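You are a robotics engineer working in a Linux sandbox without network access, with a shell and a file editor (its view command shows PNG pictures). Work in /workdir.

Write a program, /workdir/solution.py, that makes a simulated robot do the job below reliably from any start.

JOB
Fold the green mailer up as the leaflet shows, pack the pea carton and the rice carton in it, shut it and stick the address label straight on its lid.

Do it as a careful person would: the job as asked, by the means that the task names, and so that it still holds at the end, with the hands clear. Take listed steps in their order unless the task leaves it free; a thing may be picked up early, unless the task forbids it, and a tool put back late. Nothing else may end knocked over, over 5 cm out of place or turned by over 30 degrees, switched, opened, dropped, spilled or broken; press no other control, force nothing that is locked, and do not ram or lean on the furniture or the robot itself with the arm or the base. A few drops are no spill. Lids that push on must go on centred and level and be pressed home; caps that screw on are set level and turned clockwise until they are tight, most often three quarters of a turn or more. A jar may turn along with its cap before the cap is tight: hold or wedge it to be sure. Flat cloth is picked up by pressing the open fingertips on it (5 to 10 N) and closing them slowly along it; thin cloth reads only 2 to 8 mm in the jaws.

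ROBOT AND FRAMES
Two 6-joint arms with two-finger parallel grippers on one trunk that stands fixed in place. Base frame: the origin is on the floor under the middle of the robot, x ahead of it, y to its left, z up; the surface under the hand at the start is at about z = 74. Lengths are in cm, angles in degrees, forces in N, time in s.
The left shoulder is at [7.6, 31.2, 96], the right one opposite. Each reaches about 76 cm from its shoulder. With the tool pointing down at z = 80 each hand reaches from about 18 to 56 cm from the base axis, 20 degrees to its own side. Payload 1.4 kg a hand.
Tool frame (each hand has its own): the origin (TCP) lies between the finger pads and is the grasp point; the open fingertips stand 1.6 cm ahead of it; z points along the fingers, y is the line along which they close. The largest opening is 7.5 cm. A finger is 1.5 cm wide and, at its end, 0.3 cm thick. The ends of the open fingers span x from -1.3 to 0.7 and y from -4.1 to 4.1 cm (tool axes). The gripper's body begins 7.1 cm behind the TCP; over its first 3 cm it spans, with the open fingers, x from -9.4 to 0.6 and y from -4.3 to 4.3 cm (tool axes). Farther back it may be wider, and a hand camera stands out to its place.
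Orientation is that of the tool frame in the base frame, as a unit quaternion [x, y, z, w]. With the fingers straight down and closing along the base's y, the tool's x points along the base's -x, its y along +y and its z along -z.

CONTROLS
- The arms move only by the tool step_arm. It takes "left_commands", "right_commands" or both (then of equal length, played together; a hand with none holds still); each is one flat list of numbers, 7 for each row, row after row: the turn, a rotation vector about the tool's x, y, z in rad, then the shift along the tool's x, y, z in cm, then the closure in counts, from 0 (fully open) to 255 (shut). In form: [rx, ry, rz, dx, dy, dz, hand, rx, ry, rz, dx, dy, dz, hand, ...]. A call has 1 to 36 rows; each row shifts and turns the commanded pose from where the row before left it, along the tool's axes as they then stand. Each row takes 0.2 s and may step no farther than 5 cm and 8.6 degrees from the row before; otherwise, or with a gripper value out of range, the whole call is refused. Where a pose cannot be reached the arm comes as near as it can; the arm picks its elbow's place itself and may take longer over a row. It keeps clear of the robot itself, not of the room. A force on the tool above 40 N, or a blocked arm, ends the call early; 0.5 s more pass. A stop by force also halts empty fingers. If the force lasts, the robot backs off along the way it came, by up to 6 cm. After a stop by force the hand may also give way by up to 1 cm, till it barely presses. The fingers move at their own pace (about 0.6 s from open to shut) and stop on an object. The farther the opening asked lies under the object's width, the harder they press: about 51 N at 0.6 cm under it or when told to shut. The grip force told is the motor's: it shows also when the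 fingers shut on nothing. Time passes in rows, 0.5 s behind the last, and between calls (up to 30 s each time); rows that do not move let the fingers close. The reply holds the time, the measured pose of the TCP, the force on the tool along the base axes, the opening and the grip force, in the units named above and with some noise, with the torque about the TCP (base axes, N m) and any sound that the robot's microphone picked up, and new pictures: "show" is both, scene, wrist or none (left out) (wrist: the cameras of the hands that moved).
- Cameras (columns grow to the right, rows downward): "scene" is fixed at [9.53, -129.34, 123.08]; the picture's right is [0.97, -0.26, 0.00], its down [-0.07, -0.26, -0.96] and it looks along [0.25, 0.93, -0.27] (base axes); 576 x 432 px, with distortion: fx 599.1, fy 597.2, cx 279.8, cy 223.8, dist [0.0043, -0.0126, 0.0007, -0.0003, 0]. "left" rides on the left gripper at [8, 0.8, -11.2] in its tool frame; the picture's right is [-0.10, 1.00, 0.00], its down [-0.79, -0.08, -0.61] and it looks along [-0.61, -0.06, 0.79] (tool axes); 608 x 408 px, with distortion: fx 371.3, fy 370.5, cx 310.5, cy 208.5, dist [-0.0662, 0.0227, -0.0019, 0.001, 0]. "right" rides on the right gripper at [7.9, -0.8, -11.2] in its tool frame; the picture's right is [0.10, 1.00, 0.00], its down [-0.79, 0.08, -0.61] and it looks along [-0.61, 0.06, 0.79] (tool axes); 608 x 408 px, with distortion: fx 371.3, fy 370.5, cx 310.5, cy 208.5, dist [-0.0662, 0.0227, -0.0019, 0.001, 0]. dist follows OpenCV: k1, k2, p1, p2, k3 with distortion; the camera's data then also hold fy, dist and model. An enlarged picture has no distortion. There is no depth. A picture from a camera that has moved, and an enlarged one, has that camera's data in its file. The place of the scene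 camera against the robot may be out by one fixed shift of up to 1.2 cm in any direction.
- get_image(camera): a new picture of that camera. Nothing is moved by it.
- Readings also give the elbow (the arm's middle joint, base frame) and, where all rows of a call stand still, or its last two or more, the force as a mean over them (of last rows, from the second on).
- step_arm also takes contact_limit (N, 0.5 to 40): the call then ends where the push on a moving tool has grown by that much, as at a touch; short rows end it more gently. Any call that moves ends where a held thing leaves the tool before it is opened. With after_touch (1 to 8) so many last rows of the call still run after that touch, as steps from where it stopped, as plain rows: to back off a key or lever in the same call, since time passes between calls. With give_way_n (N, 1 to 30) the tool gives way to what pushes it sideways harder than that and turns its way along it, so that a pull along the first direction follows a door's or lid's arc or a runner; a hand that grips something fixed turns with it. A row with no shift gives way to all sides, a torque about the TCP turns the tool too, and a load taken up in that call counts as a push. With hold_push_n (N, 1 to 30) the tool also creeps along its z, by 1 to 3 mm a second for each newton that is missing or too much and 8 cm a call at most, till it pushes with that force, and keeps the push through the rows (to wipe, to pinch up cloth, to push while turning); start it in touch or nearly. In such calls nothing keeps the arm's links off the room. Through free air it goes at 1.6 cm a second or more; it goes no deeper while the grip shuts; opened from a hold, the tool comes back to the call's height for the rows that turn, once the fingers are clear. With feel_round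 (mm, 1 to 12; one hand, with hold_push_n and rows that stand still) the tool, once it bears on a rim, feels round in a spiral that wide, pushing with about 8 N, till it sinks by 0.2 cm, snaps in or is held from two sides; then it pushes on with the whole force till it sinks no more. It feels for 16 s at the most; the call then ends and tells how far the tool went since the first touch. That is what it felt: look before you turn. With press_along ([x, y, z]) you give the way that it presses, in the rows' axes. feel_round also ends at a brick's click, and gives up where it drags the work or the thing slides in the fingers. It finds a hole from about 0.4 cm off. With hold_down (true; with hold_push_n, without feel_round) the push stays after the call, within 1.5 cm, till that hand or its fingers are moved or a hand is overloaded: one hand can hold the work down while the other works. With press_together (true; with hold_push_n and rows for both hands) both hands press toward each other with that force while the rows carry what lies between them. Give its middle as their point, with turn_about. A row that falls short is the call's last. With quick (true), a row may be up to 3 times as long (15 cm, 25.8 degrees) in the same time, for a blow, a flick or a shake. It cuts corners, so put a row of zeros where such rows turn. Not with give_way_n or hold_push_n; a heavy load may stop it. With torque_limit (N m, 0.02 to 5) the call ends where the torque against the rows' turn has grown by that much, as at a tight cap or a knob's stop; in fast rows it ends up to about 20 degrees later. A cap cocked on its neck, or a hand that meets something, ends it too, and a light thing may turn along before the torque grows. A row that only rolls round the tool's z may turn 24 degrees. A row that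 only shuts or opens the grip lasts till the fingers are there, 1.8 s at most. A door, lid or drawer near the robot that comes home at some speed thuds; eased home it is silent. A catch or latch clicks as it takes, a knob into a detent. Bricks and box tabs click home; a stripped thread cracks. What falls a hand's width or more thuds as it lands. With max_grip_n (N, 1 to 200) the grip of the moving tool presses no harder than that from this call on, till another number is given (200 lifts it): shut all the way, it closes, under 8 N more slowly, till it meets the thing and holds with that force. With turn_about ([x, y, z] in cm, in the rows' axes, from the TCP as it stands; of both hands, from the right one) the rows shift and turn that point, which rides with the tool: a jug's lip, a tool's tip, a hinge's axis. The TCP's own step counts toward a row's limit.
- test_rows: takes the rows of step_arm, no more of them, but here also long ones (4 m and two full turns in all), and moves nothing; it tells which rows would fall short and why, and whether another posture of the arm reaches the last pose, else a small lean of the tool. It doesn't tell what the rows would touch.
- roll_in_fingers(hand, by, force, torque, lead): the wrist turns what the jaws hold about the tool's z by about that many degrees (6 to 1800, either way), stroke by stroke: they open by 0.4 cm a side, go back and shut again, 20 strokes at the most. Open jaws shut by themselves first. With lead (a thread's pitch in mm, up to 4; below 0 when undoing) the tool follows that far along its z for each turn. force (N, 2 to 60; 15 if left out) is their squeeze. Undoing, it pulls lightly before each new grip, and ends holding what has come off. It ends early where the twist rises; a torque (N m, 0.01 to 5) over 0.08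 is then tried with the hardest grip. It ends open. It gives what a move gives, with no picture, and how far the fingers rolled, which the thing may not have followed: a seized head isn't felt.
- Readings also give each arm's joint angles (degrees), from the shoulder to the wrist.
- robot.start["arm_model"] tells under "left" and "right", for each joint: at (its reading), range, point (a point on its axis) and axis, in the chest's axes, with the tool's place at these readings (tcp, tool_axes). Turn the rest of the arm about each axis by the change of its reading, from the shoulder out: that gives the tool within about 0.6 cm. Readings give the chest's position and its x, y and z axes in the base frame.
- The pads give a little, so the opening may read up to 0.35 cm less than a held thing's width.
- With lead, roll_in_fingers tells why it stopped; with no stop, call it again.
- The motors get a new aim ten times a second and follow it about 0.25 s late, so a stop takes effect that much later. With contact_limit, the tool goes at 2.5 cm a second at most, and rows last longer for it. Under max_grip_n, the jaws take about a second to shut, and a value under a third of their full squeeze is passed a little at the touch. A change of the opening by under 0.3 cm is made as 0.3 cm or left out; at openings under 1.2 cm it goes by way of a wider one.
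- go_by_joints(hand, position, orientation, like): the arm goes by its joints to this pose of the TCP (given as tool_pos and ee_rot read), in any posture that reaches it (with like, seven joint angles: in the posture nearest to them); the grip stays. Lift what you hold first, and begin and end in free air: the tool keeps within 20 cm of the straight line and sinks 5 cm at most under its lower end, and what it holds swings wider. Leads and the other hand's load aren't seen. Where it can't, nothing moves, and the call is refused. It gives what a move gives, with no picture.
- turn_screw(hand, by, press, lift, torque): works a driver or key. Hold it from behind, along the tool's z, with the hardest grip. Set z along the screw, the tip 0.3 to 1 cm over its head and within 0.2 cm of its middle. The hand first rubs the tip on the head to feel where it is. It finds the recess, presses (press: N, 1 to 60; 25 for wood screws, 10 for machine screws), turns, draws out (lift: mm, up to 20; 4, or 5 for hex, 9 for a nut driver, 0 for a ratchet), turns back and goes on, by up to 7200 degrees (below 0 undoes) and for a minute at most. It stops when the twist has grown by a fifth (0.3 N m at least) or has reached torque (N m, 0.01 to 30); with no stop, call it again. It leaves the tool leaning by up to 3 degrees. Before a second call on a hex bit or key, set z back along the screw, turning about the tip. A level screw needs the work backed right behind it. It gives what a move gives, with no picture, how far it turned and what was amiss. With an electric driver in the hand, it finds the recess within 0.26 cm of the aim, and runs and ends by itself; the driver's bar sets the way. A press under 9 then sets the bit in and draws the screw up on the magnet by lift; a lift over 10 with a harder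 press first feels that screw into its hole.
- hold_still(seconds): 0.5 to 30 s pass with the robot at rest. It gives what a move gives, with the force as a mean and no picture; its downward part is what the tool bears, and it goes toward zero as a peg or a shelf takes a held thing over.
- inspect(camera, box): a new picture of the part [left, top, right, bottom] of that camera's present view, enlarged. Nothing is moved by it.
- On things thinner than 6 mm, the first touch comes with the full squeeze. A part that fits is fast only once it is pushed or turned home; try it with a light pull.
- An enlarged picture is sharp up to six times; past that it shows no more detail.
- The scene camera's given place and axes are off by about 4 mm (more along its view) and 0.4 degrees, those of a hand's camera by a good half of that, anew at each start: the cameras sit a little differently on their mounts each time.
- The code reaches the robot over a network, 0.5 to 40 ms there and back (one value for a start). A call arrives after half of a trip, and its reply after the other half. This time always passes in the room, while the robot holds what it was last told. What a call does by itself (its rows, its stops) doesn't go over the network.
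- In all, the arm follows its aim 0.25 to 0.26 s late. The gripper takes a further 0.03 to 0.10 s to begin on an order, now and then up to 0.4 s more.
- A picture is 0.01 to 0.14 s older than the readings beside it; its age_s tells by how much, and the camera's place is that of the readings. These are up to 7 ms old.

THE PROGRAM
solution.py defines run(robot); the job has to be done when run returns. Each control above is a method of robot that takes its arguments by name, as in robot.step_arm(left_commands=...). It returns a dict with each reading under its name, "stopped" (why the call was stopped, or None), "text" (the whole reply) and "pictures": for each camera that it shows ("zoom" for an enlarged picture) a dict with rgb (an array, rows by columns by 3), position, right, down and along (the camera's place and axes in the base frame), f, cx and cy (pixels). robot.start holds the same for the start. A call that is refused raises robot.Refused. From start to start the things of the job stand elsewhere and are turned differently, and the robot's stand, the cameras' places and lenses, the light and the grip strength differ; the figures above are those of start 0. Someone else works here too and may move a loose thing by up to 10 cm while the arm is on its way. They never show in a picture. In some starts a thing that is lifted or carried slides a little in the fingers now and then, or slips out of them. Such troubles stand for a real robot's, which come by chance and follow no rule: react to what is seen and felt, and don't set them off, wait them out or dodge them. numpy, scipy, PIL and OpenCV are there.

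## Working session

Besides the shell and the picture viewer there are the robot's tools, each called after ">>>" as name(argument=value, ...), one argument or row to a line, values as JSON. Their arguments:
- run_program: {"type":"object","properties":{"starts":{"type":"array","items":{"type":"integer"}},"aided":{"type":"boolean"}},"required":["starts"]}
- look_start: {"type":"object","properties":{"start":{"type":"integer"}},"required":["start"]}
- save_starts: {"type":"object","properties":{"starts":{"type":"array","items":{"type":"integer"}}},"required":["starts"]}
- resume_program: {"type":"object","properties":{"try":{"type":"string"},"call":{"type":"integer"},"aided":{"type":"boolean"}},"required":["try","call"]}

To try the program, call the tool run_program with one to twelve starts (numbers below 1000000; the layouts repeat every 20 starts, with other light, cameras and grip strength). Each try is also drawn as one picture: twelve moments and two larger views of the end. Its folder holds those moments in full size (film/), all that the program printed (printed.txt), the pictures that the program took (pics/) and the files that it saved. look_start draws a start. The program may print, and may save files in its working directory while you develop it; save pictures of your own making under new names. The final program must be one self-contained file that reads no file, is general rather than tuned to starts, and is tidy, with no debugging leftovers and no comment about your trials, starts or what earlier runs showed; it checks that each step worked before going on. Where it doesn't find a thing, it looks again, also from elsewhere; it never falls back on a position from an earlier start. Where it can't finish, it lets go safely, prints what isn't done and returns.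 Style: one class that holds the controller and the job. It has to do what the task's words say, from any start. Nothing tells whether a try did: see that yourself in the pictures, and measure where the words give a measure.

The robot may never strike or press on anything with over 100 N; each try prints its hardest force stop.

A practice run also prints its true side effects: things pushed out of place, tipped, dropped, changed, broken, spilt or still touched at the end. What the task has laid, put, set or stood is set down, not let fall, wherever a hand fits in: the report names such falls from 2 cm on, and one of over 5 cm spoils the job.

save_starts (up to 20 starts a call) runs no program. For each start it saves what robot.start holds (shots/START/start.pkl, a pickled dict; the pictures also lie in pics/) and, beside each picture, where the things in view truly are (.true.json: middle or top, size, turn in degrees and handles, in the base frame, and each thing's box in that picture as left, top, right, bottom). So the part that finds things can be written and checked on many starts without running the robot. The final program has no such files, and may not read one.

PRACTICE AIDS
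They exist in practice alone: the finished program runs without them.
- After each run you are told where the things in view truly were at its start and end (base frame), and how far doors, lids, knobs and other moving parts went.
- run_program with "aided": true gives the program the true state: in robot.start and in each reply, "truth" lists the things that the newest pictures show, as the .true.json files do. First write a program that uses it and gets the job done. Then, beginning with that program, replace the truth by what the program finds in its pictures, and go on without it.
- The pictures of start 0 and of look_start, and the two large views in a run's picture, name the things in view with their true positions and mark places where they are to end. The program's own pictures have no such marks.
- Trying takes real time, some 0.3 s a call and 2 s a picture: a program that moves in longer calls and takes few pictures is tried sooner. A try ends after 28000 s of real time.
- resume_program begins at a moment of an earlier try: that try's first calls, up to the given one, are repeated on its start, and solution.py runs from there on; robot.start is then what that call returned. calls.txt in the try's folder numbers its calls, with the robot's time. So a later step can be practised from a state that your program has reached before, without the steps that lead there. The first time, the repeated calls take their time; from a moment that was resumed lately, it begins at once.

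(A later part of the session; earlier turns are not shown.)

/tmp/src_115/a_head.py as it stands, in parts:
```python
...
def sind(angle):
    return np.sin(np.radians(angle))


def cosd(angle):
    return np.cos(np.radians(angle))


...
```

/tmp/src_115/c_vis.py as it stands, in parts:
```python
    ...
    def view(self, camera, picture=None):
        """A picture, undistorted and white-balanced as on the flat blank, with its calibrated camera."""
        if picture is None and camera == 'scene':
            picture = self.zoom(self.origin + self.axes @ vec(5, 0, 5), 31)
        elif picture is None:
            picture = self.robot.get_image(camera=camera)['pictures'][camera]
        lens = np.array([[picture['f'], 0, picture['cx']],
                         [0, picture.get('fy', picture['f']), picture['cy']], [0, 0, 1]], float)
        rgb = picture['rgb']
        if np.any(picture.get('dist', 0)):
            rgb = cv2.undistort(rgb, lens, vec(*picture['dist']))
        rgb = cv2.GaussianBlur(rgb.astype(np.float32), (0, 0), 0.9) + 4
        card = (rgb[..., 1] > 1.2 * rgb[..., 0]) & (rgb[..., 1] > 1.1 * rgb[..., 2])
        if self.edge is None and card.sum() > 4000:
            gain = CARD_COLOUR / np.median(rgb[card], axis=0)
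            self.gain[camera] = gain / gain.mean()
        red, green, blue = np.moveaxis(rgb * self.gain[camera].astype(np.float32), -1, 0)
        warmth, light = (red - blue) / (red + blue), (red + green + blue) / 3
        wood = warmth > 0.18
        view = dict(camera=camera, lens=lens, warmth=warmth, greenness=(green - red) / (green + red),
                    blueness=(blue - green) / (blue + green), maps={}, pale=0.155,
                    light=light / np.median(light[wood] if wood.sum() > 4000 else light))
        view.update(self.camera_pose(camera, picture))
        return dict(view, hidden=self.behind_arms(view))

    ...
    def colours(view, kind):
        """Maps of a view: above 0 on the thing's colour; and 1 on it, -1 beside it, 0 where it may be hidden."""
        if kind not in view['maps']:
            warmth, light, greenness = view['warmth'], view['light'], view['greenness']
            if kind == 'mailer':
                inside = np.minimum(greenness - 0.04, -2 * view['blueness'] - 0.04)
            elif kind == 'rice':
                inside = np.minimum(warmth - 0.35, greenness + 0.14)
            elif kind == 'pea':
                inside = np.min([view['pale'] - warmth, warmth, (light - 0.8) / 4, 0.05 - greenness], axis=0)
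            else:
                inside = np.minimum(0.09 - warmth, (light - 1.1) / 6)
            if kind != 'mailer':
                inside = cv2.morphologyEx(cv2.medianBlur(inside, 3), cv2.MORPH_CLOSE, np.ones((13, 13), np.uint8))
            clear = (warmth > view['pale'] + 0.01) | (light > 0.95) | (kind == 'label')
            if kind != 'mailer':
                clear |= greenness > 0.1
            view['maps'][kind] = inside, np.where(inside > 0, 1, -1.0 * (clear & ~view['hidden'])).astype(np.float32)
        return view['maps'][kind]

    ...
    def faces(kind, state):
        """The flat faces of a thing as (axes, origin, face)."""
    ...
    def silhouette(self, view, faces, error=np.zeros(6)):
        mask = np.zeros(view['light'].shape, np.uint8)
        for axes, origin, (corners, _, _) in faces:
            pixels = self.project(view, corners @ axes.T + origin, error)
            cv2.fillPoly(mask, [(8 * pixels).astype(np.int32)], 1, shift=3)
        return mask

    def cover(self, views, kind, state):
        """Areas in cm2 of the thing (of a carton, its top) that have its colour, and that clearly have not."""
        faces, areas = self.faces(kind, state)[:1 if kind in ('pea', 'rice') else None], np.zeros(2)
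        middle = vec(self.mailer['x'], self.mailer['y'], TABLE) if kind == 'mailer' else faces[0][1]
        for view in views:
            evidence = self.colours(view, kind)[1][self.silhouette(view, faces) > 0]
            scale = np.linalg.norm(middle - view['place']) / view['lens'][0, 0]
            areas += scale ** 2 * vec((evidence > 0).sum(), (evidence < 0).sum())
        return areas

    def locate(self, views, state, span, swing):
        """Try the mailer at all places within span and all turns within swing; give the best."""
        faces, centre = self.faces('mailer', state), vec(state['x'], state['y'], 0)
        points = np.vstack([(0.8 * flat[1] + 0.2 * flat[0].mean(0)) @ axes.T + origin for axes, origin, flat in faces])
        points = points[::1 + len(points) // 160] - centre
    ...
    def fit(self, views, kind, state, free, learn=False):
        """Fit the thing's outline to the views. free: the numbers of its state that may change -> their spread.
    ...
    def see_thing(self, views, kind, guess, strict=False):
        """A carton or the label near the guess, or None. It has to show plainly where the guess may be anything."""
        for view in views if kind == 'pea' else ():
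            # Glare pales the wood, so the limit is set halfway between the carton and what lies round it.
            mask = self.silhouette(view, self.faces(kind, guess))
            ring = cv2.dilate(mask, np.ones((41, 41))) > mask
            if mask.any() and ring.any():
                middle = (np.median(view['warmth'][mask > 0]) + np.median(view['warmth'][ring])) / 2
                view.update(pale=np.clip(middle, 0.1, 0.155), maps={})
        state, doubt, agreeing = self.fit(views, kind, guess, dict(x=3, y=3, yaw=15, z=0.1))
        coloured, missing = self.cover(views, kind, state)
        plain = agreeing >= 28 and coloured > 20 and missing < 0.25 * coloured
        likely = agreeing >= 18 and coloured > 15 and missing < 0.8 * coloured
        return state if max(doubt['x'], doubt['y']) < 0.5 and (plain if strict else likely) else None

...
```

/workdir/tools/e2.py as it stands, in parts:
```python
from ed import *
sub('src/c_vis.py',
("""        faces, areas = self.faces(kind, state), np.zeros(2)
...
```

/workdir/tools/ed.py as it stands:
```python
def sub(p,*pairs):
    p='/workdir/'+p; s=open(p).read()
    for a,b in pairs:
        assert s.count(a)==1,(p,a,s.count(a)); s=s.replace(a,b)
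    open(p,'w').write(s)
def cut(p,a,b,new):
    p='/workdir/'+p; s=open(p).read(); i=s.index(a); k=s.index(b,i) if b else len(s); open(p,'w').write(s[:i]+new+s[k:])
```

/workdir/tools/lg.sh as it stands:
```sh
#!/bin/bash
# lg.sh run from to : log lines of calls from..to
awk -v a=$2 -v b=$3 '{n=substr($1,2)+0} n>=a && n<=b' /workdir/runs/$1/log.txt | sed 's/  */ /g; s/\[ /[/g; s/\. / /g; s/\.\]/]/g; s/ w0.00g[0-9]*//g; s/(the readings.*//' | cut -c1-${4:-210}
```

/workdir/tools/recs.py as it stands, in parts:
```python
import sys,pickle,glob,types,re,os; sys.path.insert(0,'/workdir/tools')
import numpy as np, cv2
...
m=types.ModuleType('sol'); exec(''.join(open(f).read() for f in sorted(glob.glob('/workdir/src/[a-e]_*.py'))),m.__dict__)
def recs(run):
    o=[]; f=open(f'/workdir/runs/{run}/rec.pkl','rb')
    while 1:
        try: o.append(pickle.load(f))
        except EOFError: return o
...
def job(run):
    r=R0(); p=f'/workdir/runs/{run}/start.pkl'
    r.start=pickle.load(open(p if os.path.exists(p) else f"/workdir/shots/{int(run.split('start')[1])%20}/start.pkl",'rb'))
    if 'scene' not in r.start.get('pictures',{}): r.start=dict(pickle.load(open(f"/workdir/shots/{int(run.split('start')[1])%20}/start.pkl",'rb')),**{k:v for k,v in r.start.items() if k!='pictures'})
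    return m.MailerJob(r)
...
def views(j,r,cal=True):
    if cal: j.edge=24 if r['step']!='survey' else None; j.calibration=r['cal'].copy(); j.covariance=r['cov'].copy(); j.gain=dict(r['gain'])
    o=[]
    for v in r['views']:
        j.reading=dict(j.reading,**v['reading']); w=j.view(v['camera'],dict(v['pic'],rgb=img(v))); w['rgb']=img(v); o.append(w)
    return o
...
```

```bash
cd /workdir; tools/lg.sh 115_start159 470 545 170 | cut -c1-210 | grep -v "park.both\|hold_carton\|hold_side"
```

```text
[471] LOOK True err -0.08 -0.15 -0.1 lid=3 tf=94 b=0 || true fw=90? bw=90? lid=4 tf=93 lbe=90? lfe=90 lw=90 lt=90 li=89 lG=91 rbe=90? rfe=90? rw=90 rt=82 ri=97 rG=73 | 41
[472] see_wings L[-3.9 -1.9 22.8] d[0.1 0.1 -0.2] F[3 -1 2] w7.46g0 a0 R[-3.8 -24.9 17.1] d[0.2 0.1 0.1] F[1 2 2] w7.49g0 a0 >> y=2.4 yaw=-39 rG=73 pea [39.4, -0.5, 75.7]
[473] LOOK True err -0.20 -0.41 0.8 lid=0 lG=89 rG=73 b=0 || true fw=90 bw=90? lid=4 tf=93 lbe=90? lfe=90 lw=90 lt=90 li=89 lG=91 rbe=90? rfe=90? rw=90 rt=82 ri=97 rG=73 
[474] see_wings L[-5 -14.9 20.9] d[0 0.1 -0.1] F[-1 1 -1] w7.46g0 a0 
[478] STOP stopped in row 33 (right hand): the held thing left the tool; the commanded pose is now the measured one
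[479] move L[-1.8 -3.9 3.1] d[0.2 -0.5 0 ] F[-1 0 15] a2 >> x=42.6 yaw=-34 rG=151 pea [40.8, -0.6, 75.7]146.0/0 rice[45.0, 6.0, 75.7]147.0/0
[480] move R[5.6 -6.2 13.2] d[0.7 0.1 0.5] F[-1 -10 3] w1.34g4 a2 
[480] fold_wing R[5.6 -6.2 13.2] d[0.7 0.1 0.5] F[-1 -10 3] w1.34g4 a2 
[482] fold_wing R[3.9 -15.2 12.9] d[-0 0.2 0.2] F[1 4 -2] w4.10g0 a0 >> tf=91 rG=91
[483] fold_wing L[-1.9 -3.9 12.3] d[-0.1 0 -0.3] F[2 0 -3] a1 
[489] LOOK True err -0.02 -0.10 0.3 b=0 || true fw=90? bw=90? lid=6 tf=91 lbe=90? lfe=90 lw=90 lt=90 li=90 lG=91? rbe=90? rfe=90? rw=90 rt=82 ri=97 rG=91 | 42.7 2.5 -34
[490] see_wings L[-4 -25 17.2] d[-0 -0 0.2] F[-4 3 -1] w7.50g0 a1 R[-4 -2 23] d[-0 0 0] F[0 -3 -1] w7.50g0 a5 
[491] LOOK True err -0.59 0.46 -1.4 lid=3 lG=91 rG=93 b=0 || true fw=90 bw=90? lid=6 tf=91 lbe=90? lfe=90 lw=90 lt=90 li=90 lG=91 rbe=90? rfe=90? rw=90 rt=82 ri=97 rG=91 
[492] see_wings R[-4.9 -14.9 21 ] d[0.1 0.1 0 ] F[0 5 1] w7.50g0 a0 
[496] crease_flap L[4.1 -6.5 19 ] d[0.2 -0.3 -0.2] F[2 -2 0] a5 >> tf=95
[497] crease_flap L[3.9 -12.4 19.3] d[0.5 -0.2 0.2] F[-5 2 2] w3.02g0 a10 
[498] crease_flap R[-1.7 -3.4 12.6] d[0.3 0.1 0 ] F[1 -1 -2] a0 
[502] LOOK True err -0.07 -0.20 -0.4 tf=-0 lid=1 b=0 || true fw=90? bw=90? lid=4 tf=95 lbe=90? lfe=90 lw=90 lt=90 li=90 lG=91 rbe=90? rfe=90? rw=90 rt=82 ri=97 rG=87 | 42
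[506] carry_lid L[1.9 -2.1 14.1] d[-0.8 -0.1 -2.7] F[7 -2 3] w4.13g1 a5 >> tf=126
[507] shut_lid L[-4.1 -25.1 16.6] d[-0.1 -0.1 -0.4] F[0 1 0] w7.50g0 a0 >> tf=87
[508] shut_lid R[-5.9 -11.4 7.8] d[-1 -2.2 -5.3] F[1 1 -3] a13 >> x=41.0 y=0.9 pea [39.3, -2.2, 75.7]148.0/0 rice[43.2, 4.5, 75.7]149.0/0
[513] LOOK True err -0.11 -0.22 -0.4 lid=3 tf=87 b=0 || true fw=90? bw=90? lid=3 tf=87 lbe=90? lfe=90 lw=90 lt=90 li=90? lG=91 rbe=90? rfe=90? rw=90 rt=82 ri=97 rG=87 | 4
[513] FAILED shut_lid fw=90? bw=90? lid=3 tf=87 lbe=90? lfe=90 lw=90 lt=90 li=90? lG=91 rbe=90? rfe=90? rw=90 rt=82 ri=97 rG=87 | 41.0 0.9 -32
[513] STEP 14 shut_lid 3 t 1095.6 real 2294
[514] see_wings L[-4 -1.9 22.9] d[0 0.1 -0.1] F[6 -1 2] w7.50g0 a0 R[-4 -24.8 17.2] d[0 0.2 0.2] F[1 1 1] w7.50g0 a1 
[515] LOOK True err -0.33 -0.34 0.8 lid=0 lG=91 rG=88 b=0 || true fw=90 bw=90? lid=3 tf=87 lbe=90? lfe=90 lw=90 lt=90 li=90 lG=91 rbe=90? rfe=90? rw=90 rt=82 ri=97 rG=87 
[516] see_wings L[-5 -15 21.1] d[-0 0 0.1] F[1 0 1] w7.50g0 a0 
[520] crease_flap L[4.2 -6.4 19.7] d[0.3 -0.2 0.4] F[1 -2 1] w0.21g50 a1 >> lid=-2 tf=55
[521] crease_flap L[9.6 -6.4 16.3] d[0.2 -0.2 -0.2] F[-3 2 4] w0.21g50 a1 >> bw=86 lid=-27 tf=110
[523] crease_flap L[3.5 -6.6 19.3] d[0.5 -0.4 0.3] F[1 0 -3] w0.21g49 a2 >> bw=91 lid=-2 tf=60
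[524] crease_flap L[3.6 -12.2 19.1] d[0.2 -0 0 ] F[-4 4 1] w2.95g0 a4 >> lid=-8 tf=76
[525] crease_flap R[-1.6 -3.5 12.7] d[0.3 0 0.1] F[0 -2 -2] a0 
[529] LOOK True err -0.02 -0.21 -0.3 tf=79 lid=-7 b=0 || true fw=90? bw=91? lid=-8 tf=76 lbe=90? lfe=90 lw=90 lt=90 li=90? lG=91 rbe=90? rfe=90? rw=90 rt=82 ri=97 rG=87 |
[533] carry_lid L[2.6 -2.2 14.6] d[-0.1 -0.2 -2.2] F[-1 1 2] w4.19g7 a4 >> lid=-3 tf=125
[534] shut_lid L[-3.9 -25.1 16.8] d[0.1 -0.1 -0.2] F[9 -5 1] w7.46g0 a0 >> lid=-9 tf=95
[535] shut_lid R[-5 -9.5 11.5] d[-0.1 -0.6 -1.7] F[1 0 -4] a4 
[540] LOOK True err -0.10 -0.13 -0.6 lid=-8 tf=80 b=0 || true fw=90? bw=91? lid=-9 tf=95 lbe=90? lfe=90 lw=90 lt=90 li=90? lG=91 rbe=90? rfe=90? rw=90 rt=82 ri=97 rG=87 |
[540] FAILED shut_lid fw=90? bw=91? lid=-9 tf=95 lbe=90? lfe=90 lw=90 lt=90 li=90? lG=91 rbe=90? rfe=90? rw=90 rt=82 ri=97 rG=87 | 40.8 0.8 -31
[541] retreat L[-10.7 -16.5 24.7] d[0 0 0.2] F[4 0 1] w7.46g0 a0 R[4.6 -19 23.5] d[0 0.1 0.1] F[1 -1 -3] w7.46g0 a0 
[542] END 1156.7
```

```bash
cd /workdir; cat src/d_fold.py
```

```text
    # ------------------------------------------------------------------ getting ready

    def survey(self):
        """Calibrate arms and cameras on the flat blank, and find the table's edge and the other things."""
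        views = [self.view(camera, self.robot.start['pictures'][camera]) for camera in SLOT]
        self.mailer = self.locate(views, self.mailer, 24, 180)
        self.resync()
        seen = 0
        for point, axes in (((-6, -16, 21), lean(0, 0, 0)), ((1, -17, 17), lean(28, 12, -50)),
                            ((-3, -17, 14), lean(8, 20, -10)), ((-2, -16, 15), lean(22, 0, 50)),
                            ((1, -19, 13), lean(0, 22, 95)), ((-7, -19, 21), lean(0, 0, 90))):
            self.set_frame(dict(x=np.clip(self.mailer['x'], 38, 44), y=np.clip(self.mailer['y'], -8, 8), yaw=0))
            self.both([via(point, axes, 7.5), via(point, axes, 7.5, rows=2)])
            views = [self.view(camera) for camera in SLOT]
            seen += self.see_mailer(views, {}, learn=True) or self.see_mailer(views, {}, 24, 180, learn=True)
        if seen < 3:
            raise RuntimeError('the blank is not to be seen')
        self.edge = self.find_table_edge([self.view(hand) for hand in HANDS])
        for kind in ('pea', 'rice', 'label'):
            self.find(kind)

    def room(self, x):
        """The least and the greatest y of the blank at which the hands pass the boards and the feeder."""
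        pea, rice, label = (self.found[kind] for kind in ('pea', 'rice', 'label'))
        goods = dict(x=(pea['x'] + rice['x']) / 2, y=(pea['y'] + rice['y']) / 2,
                     yaw=np.degrees(np.arctan2(rice['y'] - pea['y'], rice['x'] - pea['x'])))

        def limit(side, thing, outline, sweep):
            points = face(outline)[1] @ rz(thing['yaw']).T + (thing['x'] - x, thing['y'], 0)
            return side * np.min(side * points[:, 1] - np.interp(points[:, 0], *sweep))

        return (max(limit(-1, label, FEEDER_BOARD, SWEEP_LOW), limit(-1, label, FEEDER, SWEEP_HIGH)),
                min(limit(1, goods, GOODS_BOARD, SWEEP_LOW), limit(1, goods, GOODS_LIP, SWEEP_MIDDLE)))

    def work_place(self):
        """Where the blank has to lie: in reach, between the two boards, with room for a finger in front."""
        overhang = 9 if self.mailer.get('front', 0) < 40 else 7.5
        x = max(38.5, self.edge + (14.7 if self.edge < 28.6 else overhang))
        right, left = self.room(x)
        margin = min(1.8, (left - right) / 2)
        y = min(max(0, right + margin), left - margin)
        # The front and the back wall need less room at the sides, but both hands near the middle.
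        return x, y if self.mailer.get('back', 0) > 70 else max(y, min(-9.5, left + 0.8))

    def has_room(self, slack):
        """Whether the blank lies near enough to its place for the hands to pass on both sides."""
        y, (right, left) = self.work_place()[1], self.room(self.mailer['x'])
        return np.clip(right + 0.5, y - 4, y - slack) < self.mailer['y'] < np.clip(left - 0.5, y + slack, y + 4)

    def drag(self, x, y):
        """Press on both ends of the blank and slide it to (x, y), square to the robot."""
        start, yaw = vec(self.mailer['x'], self.mailer['y'], TABLE), self.mailer['yaw']
        end_yaw = yaw - np.clip(1.08 * yaw, -65, 65)
        self.set_frame(dict(x=0, y=0, yaw=0))
        begin, shift, axes = {}, {}, {}
        lid_stands = float(self.mailer.get('back', 0) > 70)
        for hand, side in zip(HANDS, (1, -1)):
            spot = vec(side * np.clip(yaw / 7, -3, 3) - lid_stands, side * 18.3, 0.3)
            begin[hand] = start + rz(yaw) @ spot
            shift[hand] = vec(x, y, TABLE) + rz(end_yaw) @ spot - begin[hand]
            tilt = vec(3 - np.clip(3 * (29 - begin[hand][0]), 0, 18), 4) + lid_stands * vec(6, 5)
            for point in (begin[hand], begin[hand] + shift[hand]):
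                way = (self.local(hand, point) - self.local(hand, self.chain[hand]['points'][0]))[:2]
                tilt += way / np.linalg.norm(way) * np.clip(2.2 * (np.linalg.norm(way) - 47), 0, 45) / 2
            axes[hand] = lean(*tilt, 90)

        def at(hand, point, up=0.0, rows=1, force=(0, 0, 0)):
            return via(self.local(hand, point) + (0, 0, up), axes[hand], rows=rows,
                       force=self.local(hand, self.origin + force))

        def tips():
            return {hand: vec(*self.local(hand, self.origin + self.tip(hand))[:2], TABLE + 0.3) for hand in HANDS}

        down = vec(0, 0, -12)
        self.move(**{hand: [at(hand, begin[hand], 15), at(hand, begin[hand], 2)] for hand in HANDS})
        self.move(**{hand: [at(hand, begin[hand], rows=3), at(hand, begin[hand], rows=4, force=down)]
                     for hand in HANDS})
        goal = {hand: tip + shift[hand] for hand, tip in tips().items()}
        friction = dict.fromkeys(HANDS, 0.5)
        for _ in range(45):
            now = tips()
            middle, span, wanted = sum(now.values()) / 2, now['left'] - now['right'], goal['left'] - goal['right']
            angle = np.arctan2(np.cross(span, wanted)[2], span @ wanted)
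            way = {hand: sum(goal.values()) / 2 - middle + angle * np.cross((0, 0, 1), now[hand] - middle)
                   for hand in HANDS}
            length = {hand: np.linalg.norm(way[hand]) + 1e-6 for hand in HANDS}
            far = max(length.values())
            if far < 0.9:
                break
            part = min(1, 2 / far)
            # The hand that has less far to go presses less, or it would hold the blank back.
            force = {hand: np.interp(length[hand] / far, (0.2, 0.9), (6, 15))
                     * (friction[hand] * way[hand] / max(length[hand], far / 2) - (0, 0, 1)) for hand in HANDS}
            self.move(**{hand: [at(hand, now[hand] + part * way[hand], rows=3, force=force[hand])] for hand in HANDS})
            for hand, tip in tips().items():
                missing = 0.6 * part * length[hand] + 0.2 - (tip - now[hand]) @ way[hand] / length[hand]
                friction[hand] = np.clip(friction[hand] + 0.06 * missing, 0.3, 0.9)
        self.move(**{hand: [at(hand, tip, rows=3, force=down), at(hand, tip, rows=2), at(hand, tip, 4, rows=2),
                            at(hand, tip, 14)] for hand, tip in tips().items()})
        self.mailer.update(x=x, y=y, yaw=end_yaw)

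    def place_blank(self, attempt):
        x, y = self.work_place()
        self.loose = {}

        def placed(slack):
            return abs(self.mailer['x'] - x) < slack and abs(self.mailer['yaw']) < 3 * slack and self.has_room(slack - 0.4)

        self.look()
        if not placed(1.1):
            self.drag(x, y)
            self.look()
        return placed(1.2 + 0.3 * attempt)

    def keep_placed(self):
        """Slide the blank back where it has strayed far. Its sides must still lie flat."""
        x, y = self.work_place()
        if not (x - 2.5 < self.mailer['x'] < max(x, 41) + 2.2 and abs(self.mailer['yaw']) < 7 and self.has_room(1.3)):
            self.drag(x, y)
            self.look()

    # ------------------------------------------------------------------ front and back wall

    def lift_front_edge(self, arc):
        """With the back wall held down, push on the blank's front edge and lift it by friction."""
        def push(angle, force, lift):
            return force * vec(cosd(angle), 0.25, -sind(angle)) + lift * vec(sind(angle), 0, cosd(angle))

        for forward, inward, force in ((3, 0, 6), (3, -4, 7), (0, 0, 8), (4, 4, 7), (6, -2, 6), (-2, -7, 8)):
            def raised(angle, rows):
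                return via(arc(angle), lean(forward - 0.5 * angle, inward, 90), 7, 1, rows, push(angle, force, 2))

            axes = lean(forward, inward, 90)
            self.move([via(arc(0) + (-1.55, 0, 1.2), axes, 7, 1), via(arc(0) - (1.15, 0, 0), axes, 7, 1, 3, (0, 0, -3)),
                       via(arc(0), axes, 7, 1, 4, (force + 2, 0.25 * force, -3)),
                       via(arc(0), axes, 7, 1, 2, (force, 0.25 * force, -1))])
            start = self.tip()[0]
            holds = start < -10.2
            for angles, rows, limit in (((4, 9, 14), 4, 1.6), ((21, 27, 33), 3, 4.2)):
                if holds:
                    self.move([raised(angle, rows) for angle in angles])
                    holds = self.tip()[0] - start < limit
            if holds:
                self.move([via(arc(22), lean(-7, inward, 90), 7, 1, 2, push(20, 3, 0)),
                           via(arc(13), lean(0, inward, 90), 7, 1, 2), via(arc(12, 19.5), lean(10, inward, 90), 7, 1, 2)])
                return True
            self.move([via(self.tip() + (0, 0, 1), axes, 7, 1), via(arc(0) + (-1.55, 0, 4), axes, 7, 1)])
            self.glance()
        return False

    def raise_front(self, attempt):
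        """Tip the base up about the back crease, pinch the front wall and fold it as the base comes down."""
        self.loose = {'back': (0, 50), 'front': (0, 90)}
        if self.mailer.get('front', 0) > 40:
            return True
        self.keep_placed()
        self.use('right' if self.mailer['y'] > 1 else 'left')
        overhangs = self.mailer['x'] - self.edge < 11.5
        # The blank is drawn back while its lid rises, so that the flap clears whatever stands behind it.
        pull = np.clip(self.mailer['x'] - self.edge - 14.7, 0, 4.5)

        def arc(angle, radius=17.6, v=-5.7):
            return vec(6.15 - radius * cosd(angle), v, radius * sind(angle))

        def scoop(angle, depth, width=6.0, rows=2):
            point = arc(angle, v=-6.5) + depth * vec(cosd(angle + 8), 0, -sind(angle + 8)) - (0.1, 0, 0.1)
            return via(point, lean(np.interp(angle, (10, 35, 76), (25, 34, 6)), 45, 90), width, 1, rows,
                       (2 * sind(angle), 0, 2 * cosd(angle)))

        def wall(base, angle, push, width=0.0, rows=2, back=0.0):
            axes = lean(90 - angle, 45, 90)
            point = arc(base, 12.3, -6.5) + vec(-2.7 * cosd(angle), 0, 0.15 + 2.7 * sind(angle)) - back * axes[:, 2]
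            point[0] -= pull * np.interp(base, (0, 28, 47, 48), (0, 1, 1, 0))
            return via(point, axes, width, rows=rows, force=(0, 0, -push))

        holding = lean(2 + 2 * max(0, self.mailer['x'] - 41), np.interp(self.mailer['y'], (-12, -7), (38, 32)), 70)
        self.move([via((-13, -10.5, 12), lean(3, 0, 90), 7, 1), via((-13, -5.7, 2.5), lean(3, 0, 90), 7, 1)],
                  [via((10.3, -12.5, 14), holding), via((10.3, -4.5, 7), holding)])
        self.press(self.other, (10.3, -4.5, 0.3), holding, 17, 5)
        if not overhangs and self.mailer.get('back', 0) < 20 and not self.lift_front_edge(arc):
            self.retreat()
            return False
        z, axes = -0.9 if overhangs else 0.9, lean(25, 45, 90)
        self.move([via((-12.7, -7.5, 7), lean(15, 30, 90), 6, 1), via((-12.7, -6.5, z), axes, 6, 1),
                   via((-10.2, -6.5, z), axes, 6, 1, 3)]
                  + [scoop(*step) for step in ((15, 1.8), (25, 2.2), (36, 2.6), (48, 2.7), (62, 2.7))])
        self.move([scoop(62, 2.7, 0, 5), scoop(62, 2.7, 0), scoop(76, 2.7, 0, 4)])
        if self.width() > 0.1:
            self.wait(8)
            self.move([wall(60, 72, 0), wall(48, 60, 0)])
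            self.move(other=self.rise(self.other, 7) + [ASIDE])
            self.move([wall(*step) for step in ((46, 60, 1), (38, 60, 3), (28, 65, 4), (17, 70, 4), (7, 75, 4),
                                                (0, 80, 5), (0, 90, 5), (0, 100, 4), (0, 112, 4), (0, 100, 3), (0, 80, 1))]
                      + [wall(0, 75, 1, 4, 4), wall(0, 75, 0, 4, back=8)])
            self.mailer.update(front=62, back=36)
        else:
            self.retreat()
        self.look()
        return self.mailer['front'] > 40

    def feel_height(self, hand, point, axes):
        """Touch the base at a point; give how much higher than the card the fingertip then reads."""
        self.press(hand, point, axes, 9)
        return self.tip(hand)[2] - point[2]

    def flatten(self, hand, sign, v, angle, top, axes, height, beside=lambda angle: {}):
        """Push the front (sign -1) or back (+1) wall over the base, from angle until it is folded by top."""
        force, before = 5.0, angle - 12
        for _ in range(20):
            point = vec(sign * (6.15 + 4.3 * cosd(angle) + 0.3 * sind(angle)), v,
                        0.15 + 4.3 * sind(angle) - 0.25 * cosd(angle) + height)
            way = min(before + (18 if sign > 0 else 4), 162)
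            self.move(**{hand: [via(point, axes, rows=3, force=force * vec(-sign * sind(way), 0, cosd(way)))]},
                      **beside(angle))
            u, _, z = self.tip(hand) * (-sign, 1, 1) + (6.15, 0, -height - 0.15)
            reached = 180 - np.degrees(np.arctan2(z, u) - np.arcsin(0.36 / max(np.hypot(z, u), 0.4)))
            if reached > top - 1 or np.hypot(z, u) < 2.5:
                break
            force = min(force + np.clip(0.3 * (before + 7 - reached), 0, 1.5), 20)
            angle, before = min(reached + 11, top), reached

    def fold_front(self, attempt):
        """Fold the front wall far past upright, so that it springs back to upright."""
        def axes(angle):
            return lean(np.interp(angle, (35, 70, 140), (16, 22, 15)), 36, 90)

        def push(angle, force, radius=4.3):
            point = vec(-6.15 - radius * cosd(angle) - 0.4 * sind(angle), -3.5,
                        0.15 + radius * sind(angle) - 0.2 * cosd(angle) + height * np.clip((angle - 90) / 40, 0, 1))
            return via(point, axes(angle), rows=2, force=force * vec(sind(angle), 0, cosd(angle)))

        ears = [hand + ' front ear' for hand in HANDS]
        self.loose = {'front': (40, 120), 'back': (0, 50), **dict.fromkeys(ears, (-60, 0))}
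        self.keep_placed()
        holding = lean(4, 36, 80)
        self.move([via((-2.2, -8, 11), axes(150))], [via((3, -12.5, 14), holding)])
        self.press(self.other, (3, -4.5, 0.3), holding, 15)
        height = self.feel_height(self.work, vec(-2.2, -3.5, 0.3), axes(150))
        self.move([via((-2.2, -3.5, 1), axes(150), rows=2), via((-3, -3.5, 8), axes(120)), push(60, 0, 9),
                   push(35, 0, 7), push(40, 0)])
        self.move([push(60, 0.5), push(75, 2), push(90, 3.5)],
                  [via((3, -4.5, 0.3), holding, force=(-back, 0, -15)) for back in (1, 2, 3)])
        self.flatten(self.work, -1, -3.5, 102, 150 + 3 * attempt, axes(150), height)
        self.wait(10)
        self.move([push(140, 4), push(120, 2), push(100, 0.5), push(80, 0), push(80, 0, 10)])
        self.move(other=self.rise(self.other))
        self.look(front=90, **dict.fromkeys(ears, -35))
        return self.mailer['front'] > 80

    def fold_back(self, attempt):
        """Pinch a lid wing, swing the lid forward with it and fold the back wall far past upright."""
        self.use('left')
        self.loose = {'back': (20, 110), 'front': (60, 110), 'left back ear': (-60, 0), 'right back ear': (-60, 0),
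                      'left wing': (0, 30)}
        self.keep_placed()
        start = min(self.mailer['back'] + 2, 88)
        radius, outward, inward = 12.5, 0.0, np.interp(self.mailer['x'], (40, 43), (70, 80))

        def wing(angle, width=0.0, ahead=0.0, down=0.0, out=0.0, over=0.0, rows=2):
            along, normal = vec(cosd(angle), 0, sind(angle)), vec(-sind(angle), 0, cosd(angle))
            bent = turn(along, -np.interp(angle, (40, 60, 85, 110, 148), (42, 25, 3, 0, -12)))
            point = vec(6.15, outward - 9.3 - out, 0.15) + radius * along + bent @ vec(0, -1.3, 0) + over * normal
            return via(point, bent @ lean(angle - 90, inward, 90), width, rows=rows, force=ahead * normal - down * along)

        holding, pressing = lean(14, 28, 80), lean(5, 28, 90)
        self.move([wing(start, 7.5, out=9, over=9), wing(start, 7.5, out=6, over=-0.8)], [via((-0.5, -8, 14), holding)])
        height = self.feel_height(self.other, vec(2.4, -5, 0.3), pressing)
        self.move(other=[via((2.4, -5, 0.3), pressing, rows=2), via((2.4, -5, 2), pressing)])
        self.press(self.other, (-0.5, -4, 0.3), holding, 12, 3)
        self.move([wing(start, 7.5, over=-0.8, rows=4), wing(start + 3, rows=5), wing(start + 3, rows=3)])
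        if self.width() > 0.1:
            self.move([wing(angle, 0, np.interp(angle, (42, 65), (0, 2.3)), 2, rows=3)
                       for angle in (50, 60, 70, 80, 88) if angle > start + 3] + [wing(88, 0, 2.3, 7)])
            radius, outward = self.tip()[2] - 0.15, self.tip()[1] + 10.6
            self.move([wing(88, 0, 2.3, 8)])
            self.move(other=self.rise(self.other, 6) + [via((-3.5, -20, 13), holding), via((-3.5, -28, 18), holding)])
            self.move([wing(angle, 0, 2.6, np.interp(angle, (90, 120, 147), (8, 7, 4)), rows=2 + (angle > 120))
                       for angle in (100, 110, 120, 128, 135, 142)])
            self.move(other=[via(point, pressing) for point in ((2.5, -14, 15), (2.5, -5, 8), (2.8, -5, 4.2))])
            self.flatten(self.other, 1, -5, 145, 156 + 3 * attempt, pressing, height,
                         lambda angle: {self.work: [wing(max(angle, 142), 0, 2, 3, rows=3)]})
            self.wait(10)
            self.move([wing(142, 0, 2.7, 4, rows=3)], [via((2.8, -5, 3.5), pressing, rows=3)]
                      + [via(point, pressing) for point in ((2.5, -5, 8), (2.5, -16, 15), (-2, -26, 18))])
            self.move([wing(angle, 0, force, 3, rows=4) for angle, force in ((135, 1.8), (120, 1.2), (105, 0.6), (92, 0))]
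                      + [wing(92, 6, rows=4), wing(92, 6, out=8)])
            self.mailer.update({'back': 90, 'left back ear': -30, 'right back ear': -30})
        else:
            self.retreat()
        self.look()
        return self.mailer['back'] > 80

    # ------------------------------------------------------------------ ears and side walls

    def hold_base(self, force, work):
        """The other hand holds the base down while the working hand starts on its way."""
        holding = lean(14, 28, 80)
        self.move(work, [via((-2.5, -17, 15), holding), via((-0.5, -8, 14), holding)])
        self.press(self.other, (-0.5, -4.2, 0.3), holding, force)

    def fold_ears(self, hand, attempt):
        """Sweep both ears of one side far in, so that they spring back to square."""
        self.use(hand)
        ears, top = [hand + ' front ear', hand + ' back ear'], 150 + 4 * attempt
        self.loose = {**dict.fromkeys(ears, (-40, 110)), 'back': (60, 100), 'front': (60, 100)}
        self.keep_placed()

        def axes(sign, angle):
            if sign > 0:
                return lean(*[np.interp(angle, (35, 70, 100, 140), values)
                              for values in ((17, 26, 36, 40), (48, 48, 36, 32), (0, -20, -52, -72))])
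            return lean(*[np.interp(angle, (0, 70, 120, 150), values)
                          for values in ((12, 24, 12, -4), (18, 30, 32, 30), (-76, -70, -76, -78))])

        def ear(sign, angle, z=None, force=1.2, radius=None):
            # On the back ear the finger sinks as it goes, so that its friction keeps the back wall upright.
            z = z or np.interp(angle, (20, 150), (3.1 if sign > 0 else 1.6, 1.6))
            radius = radius or np.interp(angle, (0, 120), (3.2, 4.5))
            point = (sign * (6.4 - radius * sind(angle) + 0.9 * cosd(angle)),
                     -10 - radius * cosd(angle) - 0.9 * sind(angle), z)
            return via(point, axes(sign, angle), rows=2, force=force * vec(-sign * cosd(angle), sind(angle), 0))

        self.hold_base(13, [via((-3, -19, 14), lean(14, 35, 40)), via((6, -24, 12), axes(1, 0))])
        self.move([via((12.3, -19, 8), axes(1, 0)), via((12.3, -12.7, 3.1), axes(1, 0))]
                  + [ear(1, angle) for angle in np.linspace(0, top, 8)])
        self.wait(8)
        self.move([ear(1, 120, 1.6, 0), ear(1, 95, 1.6, 0), ear(1, 70, 3, 0), ear(1, 60, 8, 0, 8)]
                  + [via(point, axes(-1, 0)) for point in ((-9, -19, 9), (-12.3, -13, 7), (-12.3, -12.7, 1.6))]
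                  + [ear(-1, angle) for angle in np.linspace(0, top, 8)])
        self.wait(8)
        self.move([ear(-1, 120, force=0), ear(-1, 100, 2.5, 0), ear(-1, 80, 5, 0, 4), ear(-1, 70, 10, 0, 7)])
        self.move(self.rise(self.work), self.rise(self.other))
        self.look(**dict.fromkeys(ears, 85))
        return all(self.mailer[name] > 45 for name in ears)

    def raise_side(self):
        """Lift a side's edge by friction, pinch its inner wall and pull the outer wall up with it."""
        def along(angle):
            return vec(0, -cosd(angle), sind(angle))

        def normal(angle):
            return vec(0, sind(angle), cosd(angle))

        def at(outer, inner, radius):
            return vec(-1, -10.3, 0.15) + 5.5 * along(outer) + radius * along(outer + inner)

        def pinch(outer, inner, width=0.0, radius=2.9, rows=2, finger=0, force=0.0):
            return via(at(outer, inner, radius), rx(90 - outer - inner) @ lean(31), width, finger, rows,
                       force * normal(outer))

        creased = False
        for inward, forward, force in ((8, 15, 7), (4, 10, 7), (11, 14, 8), (1, 6, 8), (7, 19, 9), (-2, 10, 9)):
            def axes(angle):
                return rx(inward - 0.14 * angle) @ lean(np.interp(angle, (0, 70), (forward, 31)))

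            def lifted(angle, rows):
                return via(at(min(angle / 4, 5), angle, 5.7) - (0, 0, 0.15), axes(angle), 5, -1, rows,
                           3 * normal(angle) - force * np.interp(angle, (18, 45), (1, 0.6)) * along(angle))

            self.move([via(point, axes(0), 5, -1, rows, push) for point, rows, push in (
                ((-1, -23, 7), 1, (0, 0, 0)), ((-1, -22.9, 1.5), 1, (0, 0, 0)), ((-1, -22.6, 0), 3, (0, 0, -5)),
                ((-1, -21.5, 0), 4, (0, force + 1, -5.5)), ((-1, -21.5, 0), 3, (0, force, -1)))])
            if creased or self.tip()[1] < -20:
                self.move([lifted(angle, 3) for angle in (8, 18, 30)])
            if not creased:
                # A first, short lift leaves the edge off the table, where the next one meets it with the whole pad.
                creased = bool(self.tip()[1] < -19 and self.tip()[2] > 2)
                self.move([lifted(30, 5)] * creased + [via(self.tip() + (0, -creased, 1), axes(20), 5, -1, 2),
                                                       via((-1, -23.5, 5), axes(0), 5, -1)])
                if not creased:
                    self.glance()
                continue
            self.move([lifted(angle, 2) for angle in (45, 60, 75, 82)]
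                      + [via(at(0, 70, 5.9), axes(70), 5, -1, 2, -2 * along(70)),
                         via(at(0, 45, 7.2), rx(5) @ lean(28), 5, -1, 2), via(at(0, 20, 6.5), rx(25) @ lean(25), 5, -1),
                         via(at(0, 20, 3.4), rx(30) @ lean(28), 5, -1, 3)])
            self.move([pinch(0, 58, rows=5, finger=-1), pinch(0, 60, rows=3)])
            if self.width() > 0.1:
                self.move([pinch(*step, force=2) for step in ((12, 58), (25, 52), (45, 42), (65, 30), (86, 15))])
                self.wait(2)
                self.move([pinch(70, 15), pinch(58, 20, 4, rows=4), pinch(58, 20, 4, 8)])
                return True
            self.move([pinch(0, 60, 5, 8)])
            self.glance()
        return False

    def square_front(self):
        """Nudge the front wall in until it stands upright."""
        pushing = lean(25, 15, 90)
        self.move([via(point, pushing) for point in ((-6, -16, 13), (-9, -7, 9), (-8.7, -5, 3.2))]
                  + [via((-6.8, -5, 3.2), pushing, rows=3), via((-6.5, -5, 3.2), pushing, rows=4, force=(4.5, 0, -0.5)),
                     via((-6.5, -5, 3.2), pushing, rows=3, force=(4.5, 0, -0.5)),
                     via((-8.7, -5, 3.2), pushing, rows=3), via((-9, -8, 9), pushing), via((-6, -14, 14), pushing)])

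    def square_back(self):
        """Stand the back wall upright by the lid's wing, and bend that wing out of the side's way."""
        pinching, twist = lean(0, 46, 90), np.interp(self.mailer['x'], (40, 45), (22, 14))
        bending, wing = rz(twist) @ pinching, 6.3 + 12.3 * cosd(min(self.mailer['back'], 90))
        self.move([via((-2, -19, 14), lean(10, 45, 90), 6), via((wing, -16, 14), pinching, 6.5),
                   via((wing, -10.4, 12.3), pinching, 6.5), via((6, -10.4, 12.3), pinching, 0.9, rows=5),
                   via((6.2, -10.6, 12.3), bending, 0.5, rows=4), via((6.2, -10.6, 12.3), bending, 0.5, rows=4),
                   via((6.4, -10.6, 12.3), bending, 5, rows=3), via((7.5, -17, 15), rz(0.4 * twist) @ pinching, 5),
                   via((0, -22, 15), lean(8, 25, 40), 5, rows=4)])
        self.glance()

    def roll_side(self):
        """One finger stands the outer wall up, the other rolls the inner wall over and down against it.

        The wall's top has two creases. The inner fingertip works close to them and slips away from them,
        since only then does the outer crease give way, which has to be bent well for the tabs to go home.
        """
        def inner(v, z, inward, width, force=0.0):
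            return via((-1, v, z), rx(inward) @ lean(30), width, 1, 2, (0, force, 0))

        def outer(angle, inward, width, radius, force, down=0.0, rows=3):
            point = vec(-1, -10.3, 0) + rx(-angle) @ vec(0, -radius, -0.3)
            return via(point, rx(inward) @ lean(30), width, -1, rows, (0, force, -down))

        self.heard = ''
        self.move([inner(-19.5, 12, 25, 2), inner(-19.3, 7.2, 35, 2), inner(-14.5, 7.2, 48, 4, 1),
                   inner(-11.5, 7.2, 52, 6, 2), outer(42, 54, 6, 3.7, 2, rows=2), outer(62, 56, 5.6, 3.9, 2.5, rows=2),
                   outer(78, 58, 4.6, 4.3, 3, rows=2), outer(90, 58, 3.8, 4.6, 4)])
        self.move([outer(90, *step) for step in ((58, 2.3, 4.6, 6, 2), (45, 2.0, 4.6, 7, 8), (30, 1.9, 4.6, 7, 13),
                                                 (12, 2.2, 4.5, 6, 13), (0, 2.6, 3.7, 3, 8))])
        if self.tip()[2] < 4.4:
            self.move([via((-1, -10, 3.7), lean(30), rows=rows) for rows in (4, 3)])
        return 0.5 < self.width() < 1.6

    def slide_box(self):
        """Set the box square by its pinched wall. The right side is rolled with room left beside the feeder."""
        x = max(np.clip(self.mailer['x'], 40, 42), self.edge + 7.5)
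        right, left = self.room(x)
        y = max(right + 2.5, min(-3, left + 5)) if self.work == 'left' else min(max(-3, right), left + 5)
        waiting = via((-2.5, -17, 15), lean(14, 28, 80))
        self.move(other=self.rise(self.other, 10) + [waiting])
        self.mailer.update(x=x, y=y, yaw=0.0)
        self.set_frame(self.mailer)
        self.move([via((-1, -10, 3.7), lean(30), rows=8)], [waiting])

    def lock_side(self):
        """Tilt the shut jaws on the rolled wall: that shears its inner layer down until the tabs click home."""
        def tilted(angle, width=0.0, rows=3, push=0.0):
            return via(vec(-1, -10.45, 5.6) + rx(-angle) @ vec(0, 0.45, -1.9), rx(-angle) @ lean(30), width, rows=rows,
                       force=push * vec(0, -0.6, -1))

        for angle in (26, 30, 32):
            if 'click' in self.heard:
                break
            self.move([tilted(0, rows=4), tilted(12, push=3), tilted(angle, rows=6, push=7), tilted(angle, push=7)])
            self.move([tilted(angle - 3, 2.5, 1, 5), tilted(angle - 10, 2.5), tilted(0, 2.5)])
        return 'click' in self.heard

    def is_locked(self):
        """Whether the side looks more like a locked one than like any that has sprung back."""
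        views = self.look()
        states = [dict(self.mailer, **dict(zip(self.loose, angles)))
                  for angles in ((90, 85, 95), (52, 35, 71), (60, 34, 79), (52, 50, 20), (3, 30, 10))]
        best = max(states, key=lambda state: self.cover(views, 'mailer', state) @ (1, -1))
        if best is states[0] or self.mailer[self.work + ' wall'] > 70:
            self.mailer = best
        return best is states[0]

    def fold_side(self, hand, attempt):
        self.use(hand)
        wall, top, inner = (hand + name for name in (' wall', ' top', ' inner'))
        self.loose = {wall: (0, 90), top: (0, 90), inner: (0, 100)}
        if self.mailer.get(wall, 0) > 70 and self.is_locked():
            return True
        if self.mailer.get(wall, 0) < 25 and self.mailer.get(self.other + ' wall', 0) < 25:
            self.keep_placed()
        self.hold_base(16, [via((-4, -19, 15), lean(14, 20, 75))])
        self.square_back()
        latched = False
        if self.mailer.get(wall, 0) > 25 or self.raise_side():
            if self.mailer.get(self.other + ' inner', 0) < 80:
                self.square_front()
            if self.roll_side():
                self.slide_box()
                latched = self.lock_side()
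            self.move([via((-1, -10.6, z), lean(30), 7, rows=4) for z in (4, 10)])
            self.mailer.update({wall: 90, top: 83, inner: 96} if latched else {wall: 52, top: 40, inner: 60})
        self.move(self.rise(self.work), self.rise(self.other))
        if latched:
            self.mailer.update({'front': 90, 'back': 90, hand + ' front ear': 90, hand + ' back ear': 90})
        return self.is_locked()
```

```bash
cd /workdir; cat > /tmp/e.py <<'E'
import sys; sys.path.insert(0,'/workdir/tools')
from ed import sub
sub('src/c_vis.py',
("maps={}, pale=0.155,","maps={}, pale=0.155, bright=1.1,"),
("inside = np.minimum(0.09 - warmth, (light - 1.1) / 6)","inside = np.min([0.09 - warmth, (light - view['bright']) / 6, 0.12 - greenness], axis=0)"),
("""        for view in views if kind == 'pea' else ():
            # Glare pales the wood, so the limit is set halfway between the carton and what lies round it.
            mask = self.silhouette(view, self.faces(kind, guess))
            ring = cv2.dilate(mask, np.ones((41, 41))) > mask
            if mask.any() and ring.any():
                middle = (np.median(view['warmth'][mask > 0]) + np.median(view['warmth'][ring])) / 2
                view.update(pale=np.clip(middle, 0.1, 0.155), maps={})
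""","""        for view in views:
            # Glare pales the wood and shadow greys the label, so the limits follow what the view shows there.
            mask = self.silhouette(view, self.faces(kind, guess))
            ring = cv2.dilate(mask, np.ones((41, 41))) > mask
            if kind == 'pea' and mask.any() and ring.any():
                middle = (np.median(view['warmth'][mask > 0]) + np.median(view['warmth'][ring])) / 2
                view.update(pale=np.clip(middle, 0.1, 0.155), maps={})
            elif kind == 'label' and mask.any():
                view.update(bright=np.clip(0.68 * np.median(view['light'][mask > 0]), 0.8, 1.1), maps={})
"""))
E
python3 /tmp/e.py; cat tools/recs.py; cat tools/mk2.sh; tools/mk2.sh dev "j.TRIES=4; j.TRACE=True"
cat > /tmp/g.py <<'E'
import sys,json,glob; sys.path.insert(0,'/workdir/tools')
from recs import *
for run in sorted(glob.glob('/workdir/runs/11[25]_start*')):
    run=run.split('/')[-1]; j=job(run); k=0; out=[]
    for r in recs(run):
        if r['what']=='thing' and r['kind']=='label' and r['step'].startswith('stick') and k<3:
            k+=1; vs=views(j,r); j.mailer=dict(x=42,y=0,yaw=0,z=0.15)
            ok=j.see_thing(vs,'label',r['guess'],*r['a']) is not None
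            st,d,ag=j.fit(vs,'label',r['guess'],dict(x=3,y=3,yaw=15,z=0.1)); t=r['T']['address label']
            out.append('%s ag%d cov%s err%s'%('ok' if ok else 'NO',ag,np.round(j.cover(vs,'label',st)).astype(int),np.round([st['x']+1.55*m.cosd(st['yaw'])-t['centre'][0],st['y']+1.55*m.sind(st['yaw'])-t['centre'][1],(st['yaw']-t['yaw']-90+180)%360-180],1)))
    print(run[9:],' | '.join(out))
E
cd tools; python3 /tmp/g.py
```

```text
import sys,pickle,glob,types,re,os; sys.path.insert(0,'/workdir/tools')
import numpy as np, cv2
np.set_printoptions(precision=2,suppress=True,linewidth=200)
m=types.ModuleType('sol'); exec(''.join(open(f).read() for f in sorted(glob.glob('/workdir/src/[a-e]_*.py'))),m.__dict__)
def recs(run):
    o=[]; f=open(f'/workdir/runs/{run}/rec.pkl','rb')
    while 1:
        try: o.append(pickle.load(f))
        except EOFError: return o
class R0: 
    class Refused(Exception): pass
def job(run):
    r=R0(); p=f'/workdir/runs/{run}/start.pkl'
    r.start=pickle.load(open(p if os.path.exists(p) else f"/workdir/shots/{int(run.split('start')[1])%20}/start.pkl",'rb'))
    if 'scene' not in r.start.get('pictures',{}): r.start=dict(pickle.load(open(f"/workdir/shots/{int(run.split('start')[1])%20}/start.pkl",'rb')),**{k:v for k,v in r.start.items() if k!='pictures'})
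    return m.MailerJob(r)
def img(v): return cv2.imdecode(v['jpg'],1)[...,::-1]
def views(j,r,cal=True):
    if cal: j.edge=24 if r['step']!='survey' else None; j.calibration=r['cal'].copy(); j.covariance=r['cov'].copy(); j.gain=dict(r['gain'])
    o=[]
    for v in r['views']:
        j.reading=dict(j.reading,**v['reading']); w=j.view(v['camera'],dict(v['pic'],rgb=img(v))); w['rgb']=img(v); o.append(w)
    return o
def und(v,rec):
    p=rec['pic']; im=img(rec)
    return cv2.undistort(im,v['lens'],np.array(p['dist'],float)) if np.any(p.get('dist',0)) else im.copy()
def draw(j,v,rec,kind,state,col=(255,0,255),im=None):
    im=und(v,rec) if im is None else im
    for a,o,f in j.faces(kind,state): cv2.polylines(im,[j.project(v,f[0]@a.T+o).astype('i4')],True,col,1)
    return im
def sheet(ims,path,cols=3,size=(456,306)):
    ims=[cv2.resize(np.ascontiguousarray(i),size,interpolation=cv2.INTER_AREA) for i in ims]; ims+=[ims[0]*0]*(-len(ims)%cols)
    cv2.imwrite(path,np.vstack([np.hstack(ims[i:i+cols]) for i in range(0,len(ims),cols)])[...,::-1])
#!/bin/bash
# mk2.sh final | mk2.sh dev "<statements on j>" | mk2.sh exp file
cd /workdir
if [ $1 = final ]; then cat src/[a-e]_*.py src/z_run.py > solution.py
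elif [ $1 = exp ]; then (cat src/[a-e]_*.py tools/devtail.py $2) > solution.py; else
(cat src/[a-e]_*.py tools/devtail.py; echo "def run(robot):"; echo "    j = Dev(robot)"; echo "    ${2:-pass}"; echo "    j.run(); j.log('END', j.reading['clock'])") > solution.py; fi
python3 -m pyflakes solution.py 2>/dev/null || python3 -c "import ast;ast.parse(open('solution.py').read())"
121 ok ag54 cov[84  1] err[-0.2 -0.3 -0.3] | ok ag45 cov[58  3] err[-0.3 -0.3 -0.1] | ok ag106 cov[125   3] err[0.1 0.1 0.2]
122 
123 ok ag54 cov[81  1] err[-0.3 -0.4 -0.8] | ok ag41 cov[56  3] err[-0.4 -0.3 -0.5] | ok ag101 cov[126   1] err[ 0.1  0.  -0.8]
125 ok ag54 cov[82  2] err[-0.3 -0.1 -0.1] | ok ag47 cov[57  3] err[-0.4 -0.   0.5] | ok ag106 cov[124   2] err[ 0.1  0.2 -0.1]
128 ok ag54 cov[101   1] err[-0.1  0.2 -0.2] | NO ag28 cov[63  0] err[-0.1 -0.2  0.1] | ok ag54 cov[96  2] err[-0.1  0.3  0.3]
129 ok ag54 cov[74  3] err[-0.3 -0.1 -0.3] | ok ag38 cov[54  1] err[-0.2 -0.3 -0.4] | ok ag106 cov[124   2] err[ 0.2 -0.   0.1]
132 ok ag54 cov[80  2] err[-0.2 -0.2 -0.6] | ok ag46 cov[57  3] err[-0.2 -0.2 -0.4] | ok ag100 cov[124   3] err[ 0.   0.1 -0.1]
133 ok ag54 cov[81  2] err[-0.5 -0.1 -0.2] | ok ag44 cov[56  3] err[-0.4 -0.  -0.4] | ok ag107 cov[125   3] err[ 0.  -0.1  0. ]
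134 ok ag54 cov[94  2] err[-0.8 -0.4 -0. ] | ok ag44 cov[56  3] err[-0.7  0.3  0.2] | ok ag108 cov[126   2] err[ 0.1 -0.2 -0.1]
136 
138 ok ag54 cov[81  2] err[-0.2 -0.3  0.3] | ok ag45 cov[58  3] err[-0.3 -0.2  0.5] | ok ag106 cov[125   3] err[ 0.1 -0.  -0.2]
139 ok ag54 cov[80  2] err[-0.3 -0.3 -0.1] | ok ag47 cov[59  2] err[-0.2 -0.1  0.1] | ok ag101 cov[126   2] err[ 0.1 -0.1  0.3]
140 ok ag54 cov[67  4] err[-0.5  0.3  0. ] | ok ag46 cov[56  3] err[-0.1 -0.1  0.1] | ok ag105 cov[124   3] err[0.  0.  0.3]
142 ok ag54 cov[73  2] err[ 0.1 -0.4  0.4] | ok ag40 cov[59  1] err[-0.2 -0.3  0.6] | ok ag104 cov[125   2] err[0.1 0.  0.1]
144 ok ag54 cov[66  4] err[-0.4 -0.1 -0.6] | ok ag48 cov[56  3] err[-0.2 -0.4 -0.1] | ok ag104 cov[125   3] err[ 0.2  0.  -0.4]
146 ok ag54 cov[82  2] err[-0.5 -0.4 -0.7] | ok ag45 cov[58  2] err[-0.5 -0.2 -0.5] | ok ag104 cov[125   3] err[ 0.  -0.1  0.3]
147 ok ag54 cov[83  2] err[-0.1 -0.2 -0.3] | ok ag42 cov[58  3] err[-0.1 -0.2 -0.1] | ok ag54 cov[81  2] err[-0.1 -0.2 -0.3]
148 ok ag54 cov[99  2] err[-0.2 -0.  -0.4] | ok ag38 cov[53  2] err[-0.2 -0.2 -0.5] | ok ag105 cov[125   3] err[ 0.1 -0.1 -0.2]
150 ok ag54 cov[81  2] err[-0.3 -0.5 -0.4] | ok ag47 cov[57  2] err[-0.3 -0.2 -0.1] | ok ag108 cov[126   1] err[ 0.2 -0.  -0.1]
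151 ok ag54 cov[84  2] err[-0.2 -0.1  0.1] | ok ag49 cov[56  3] err[-0.4 -0.2  0.7] | ok ag103 cov[125   2] err[ 0.   0.3 -0.5]
155 ok ag54 cov[85  2] err[-0.1 -0.1  0.1] | ok ag46 cov[57  4] err[-0.3 -0.1  0.1] | ok ag104 cov[125   2] err[0.2 0.1 0.2]
156 ok ag54 cov[82  2] err[-0.3 -0.5 -0.7] | ok ag44 cov[58  3] err[-0.3 -0.4 -0.4] | ok ag103 cov[125   3] err[ 0.2  0.  -0.4]
157 ok ag41 cov[97  0] err[-0.3 -0.2 -0. ] | ok ag45 cov[57  3] err[-0.3 -0.4  0.4] | ok ag42 cov[95  0] err[-0.2 -0.2 -0.2]
159 
```

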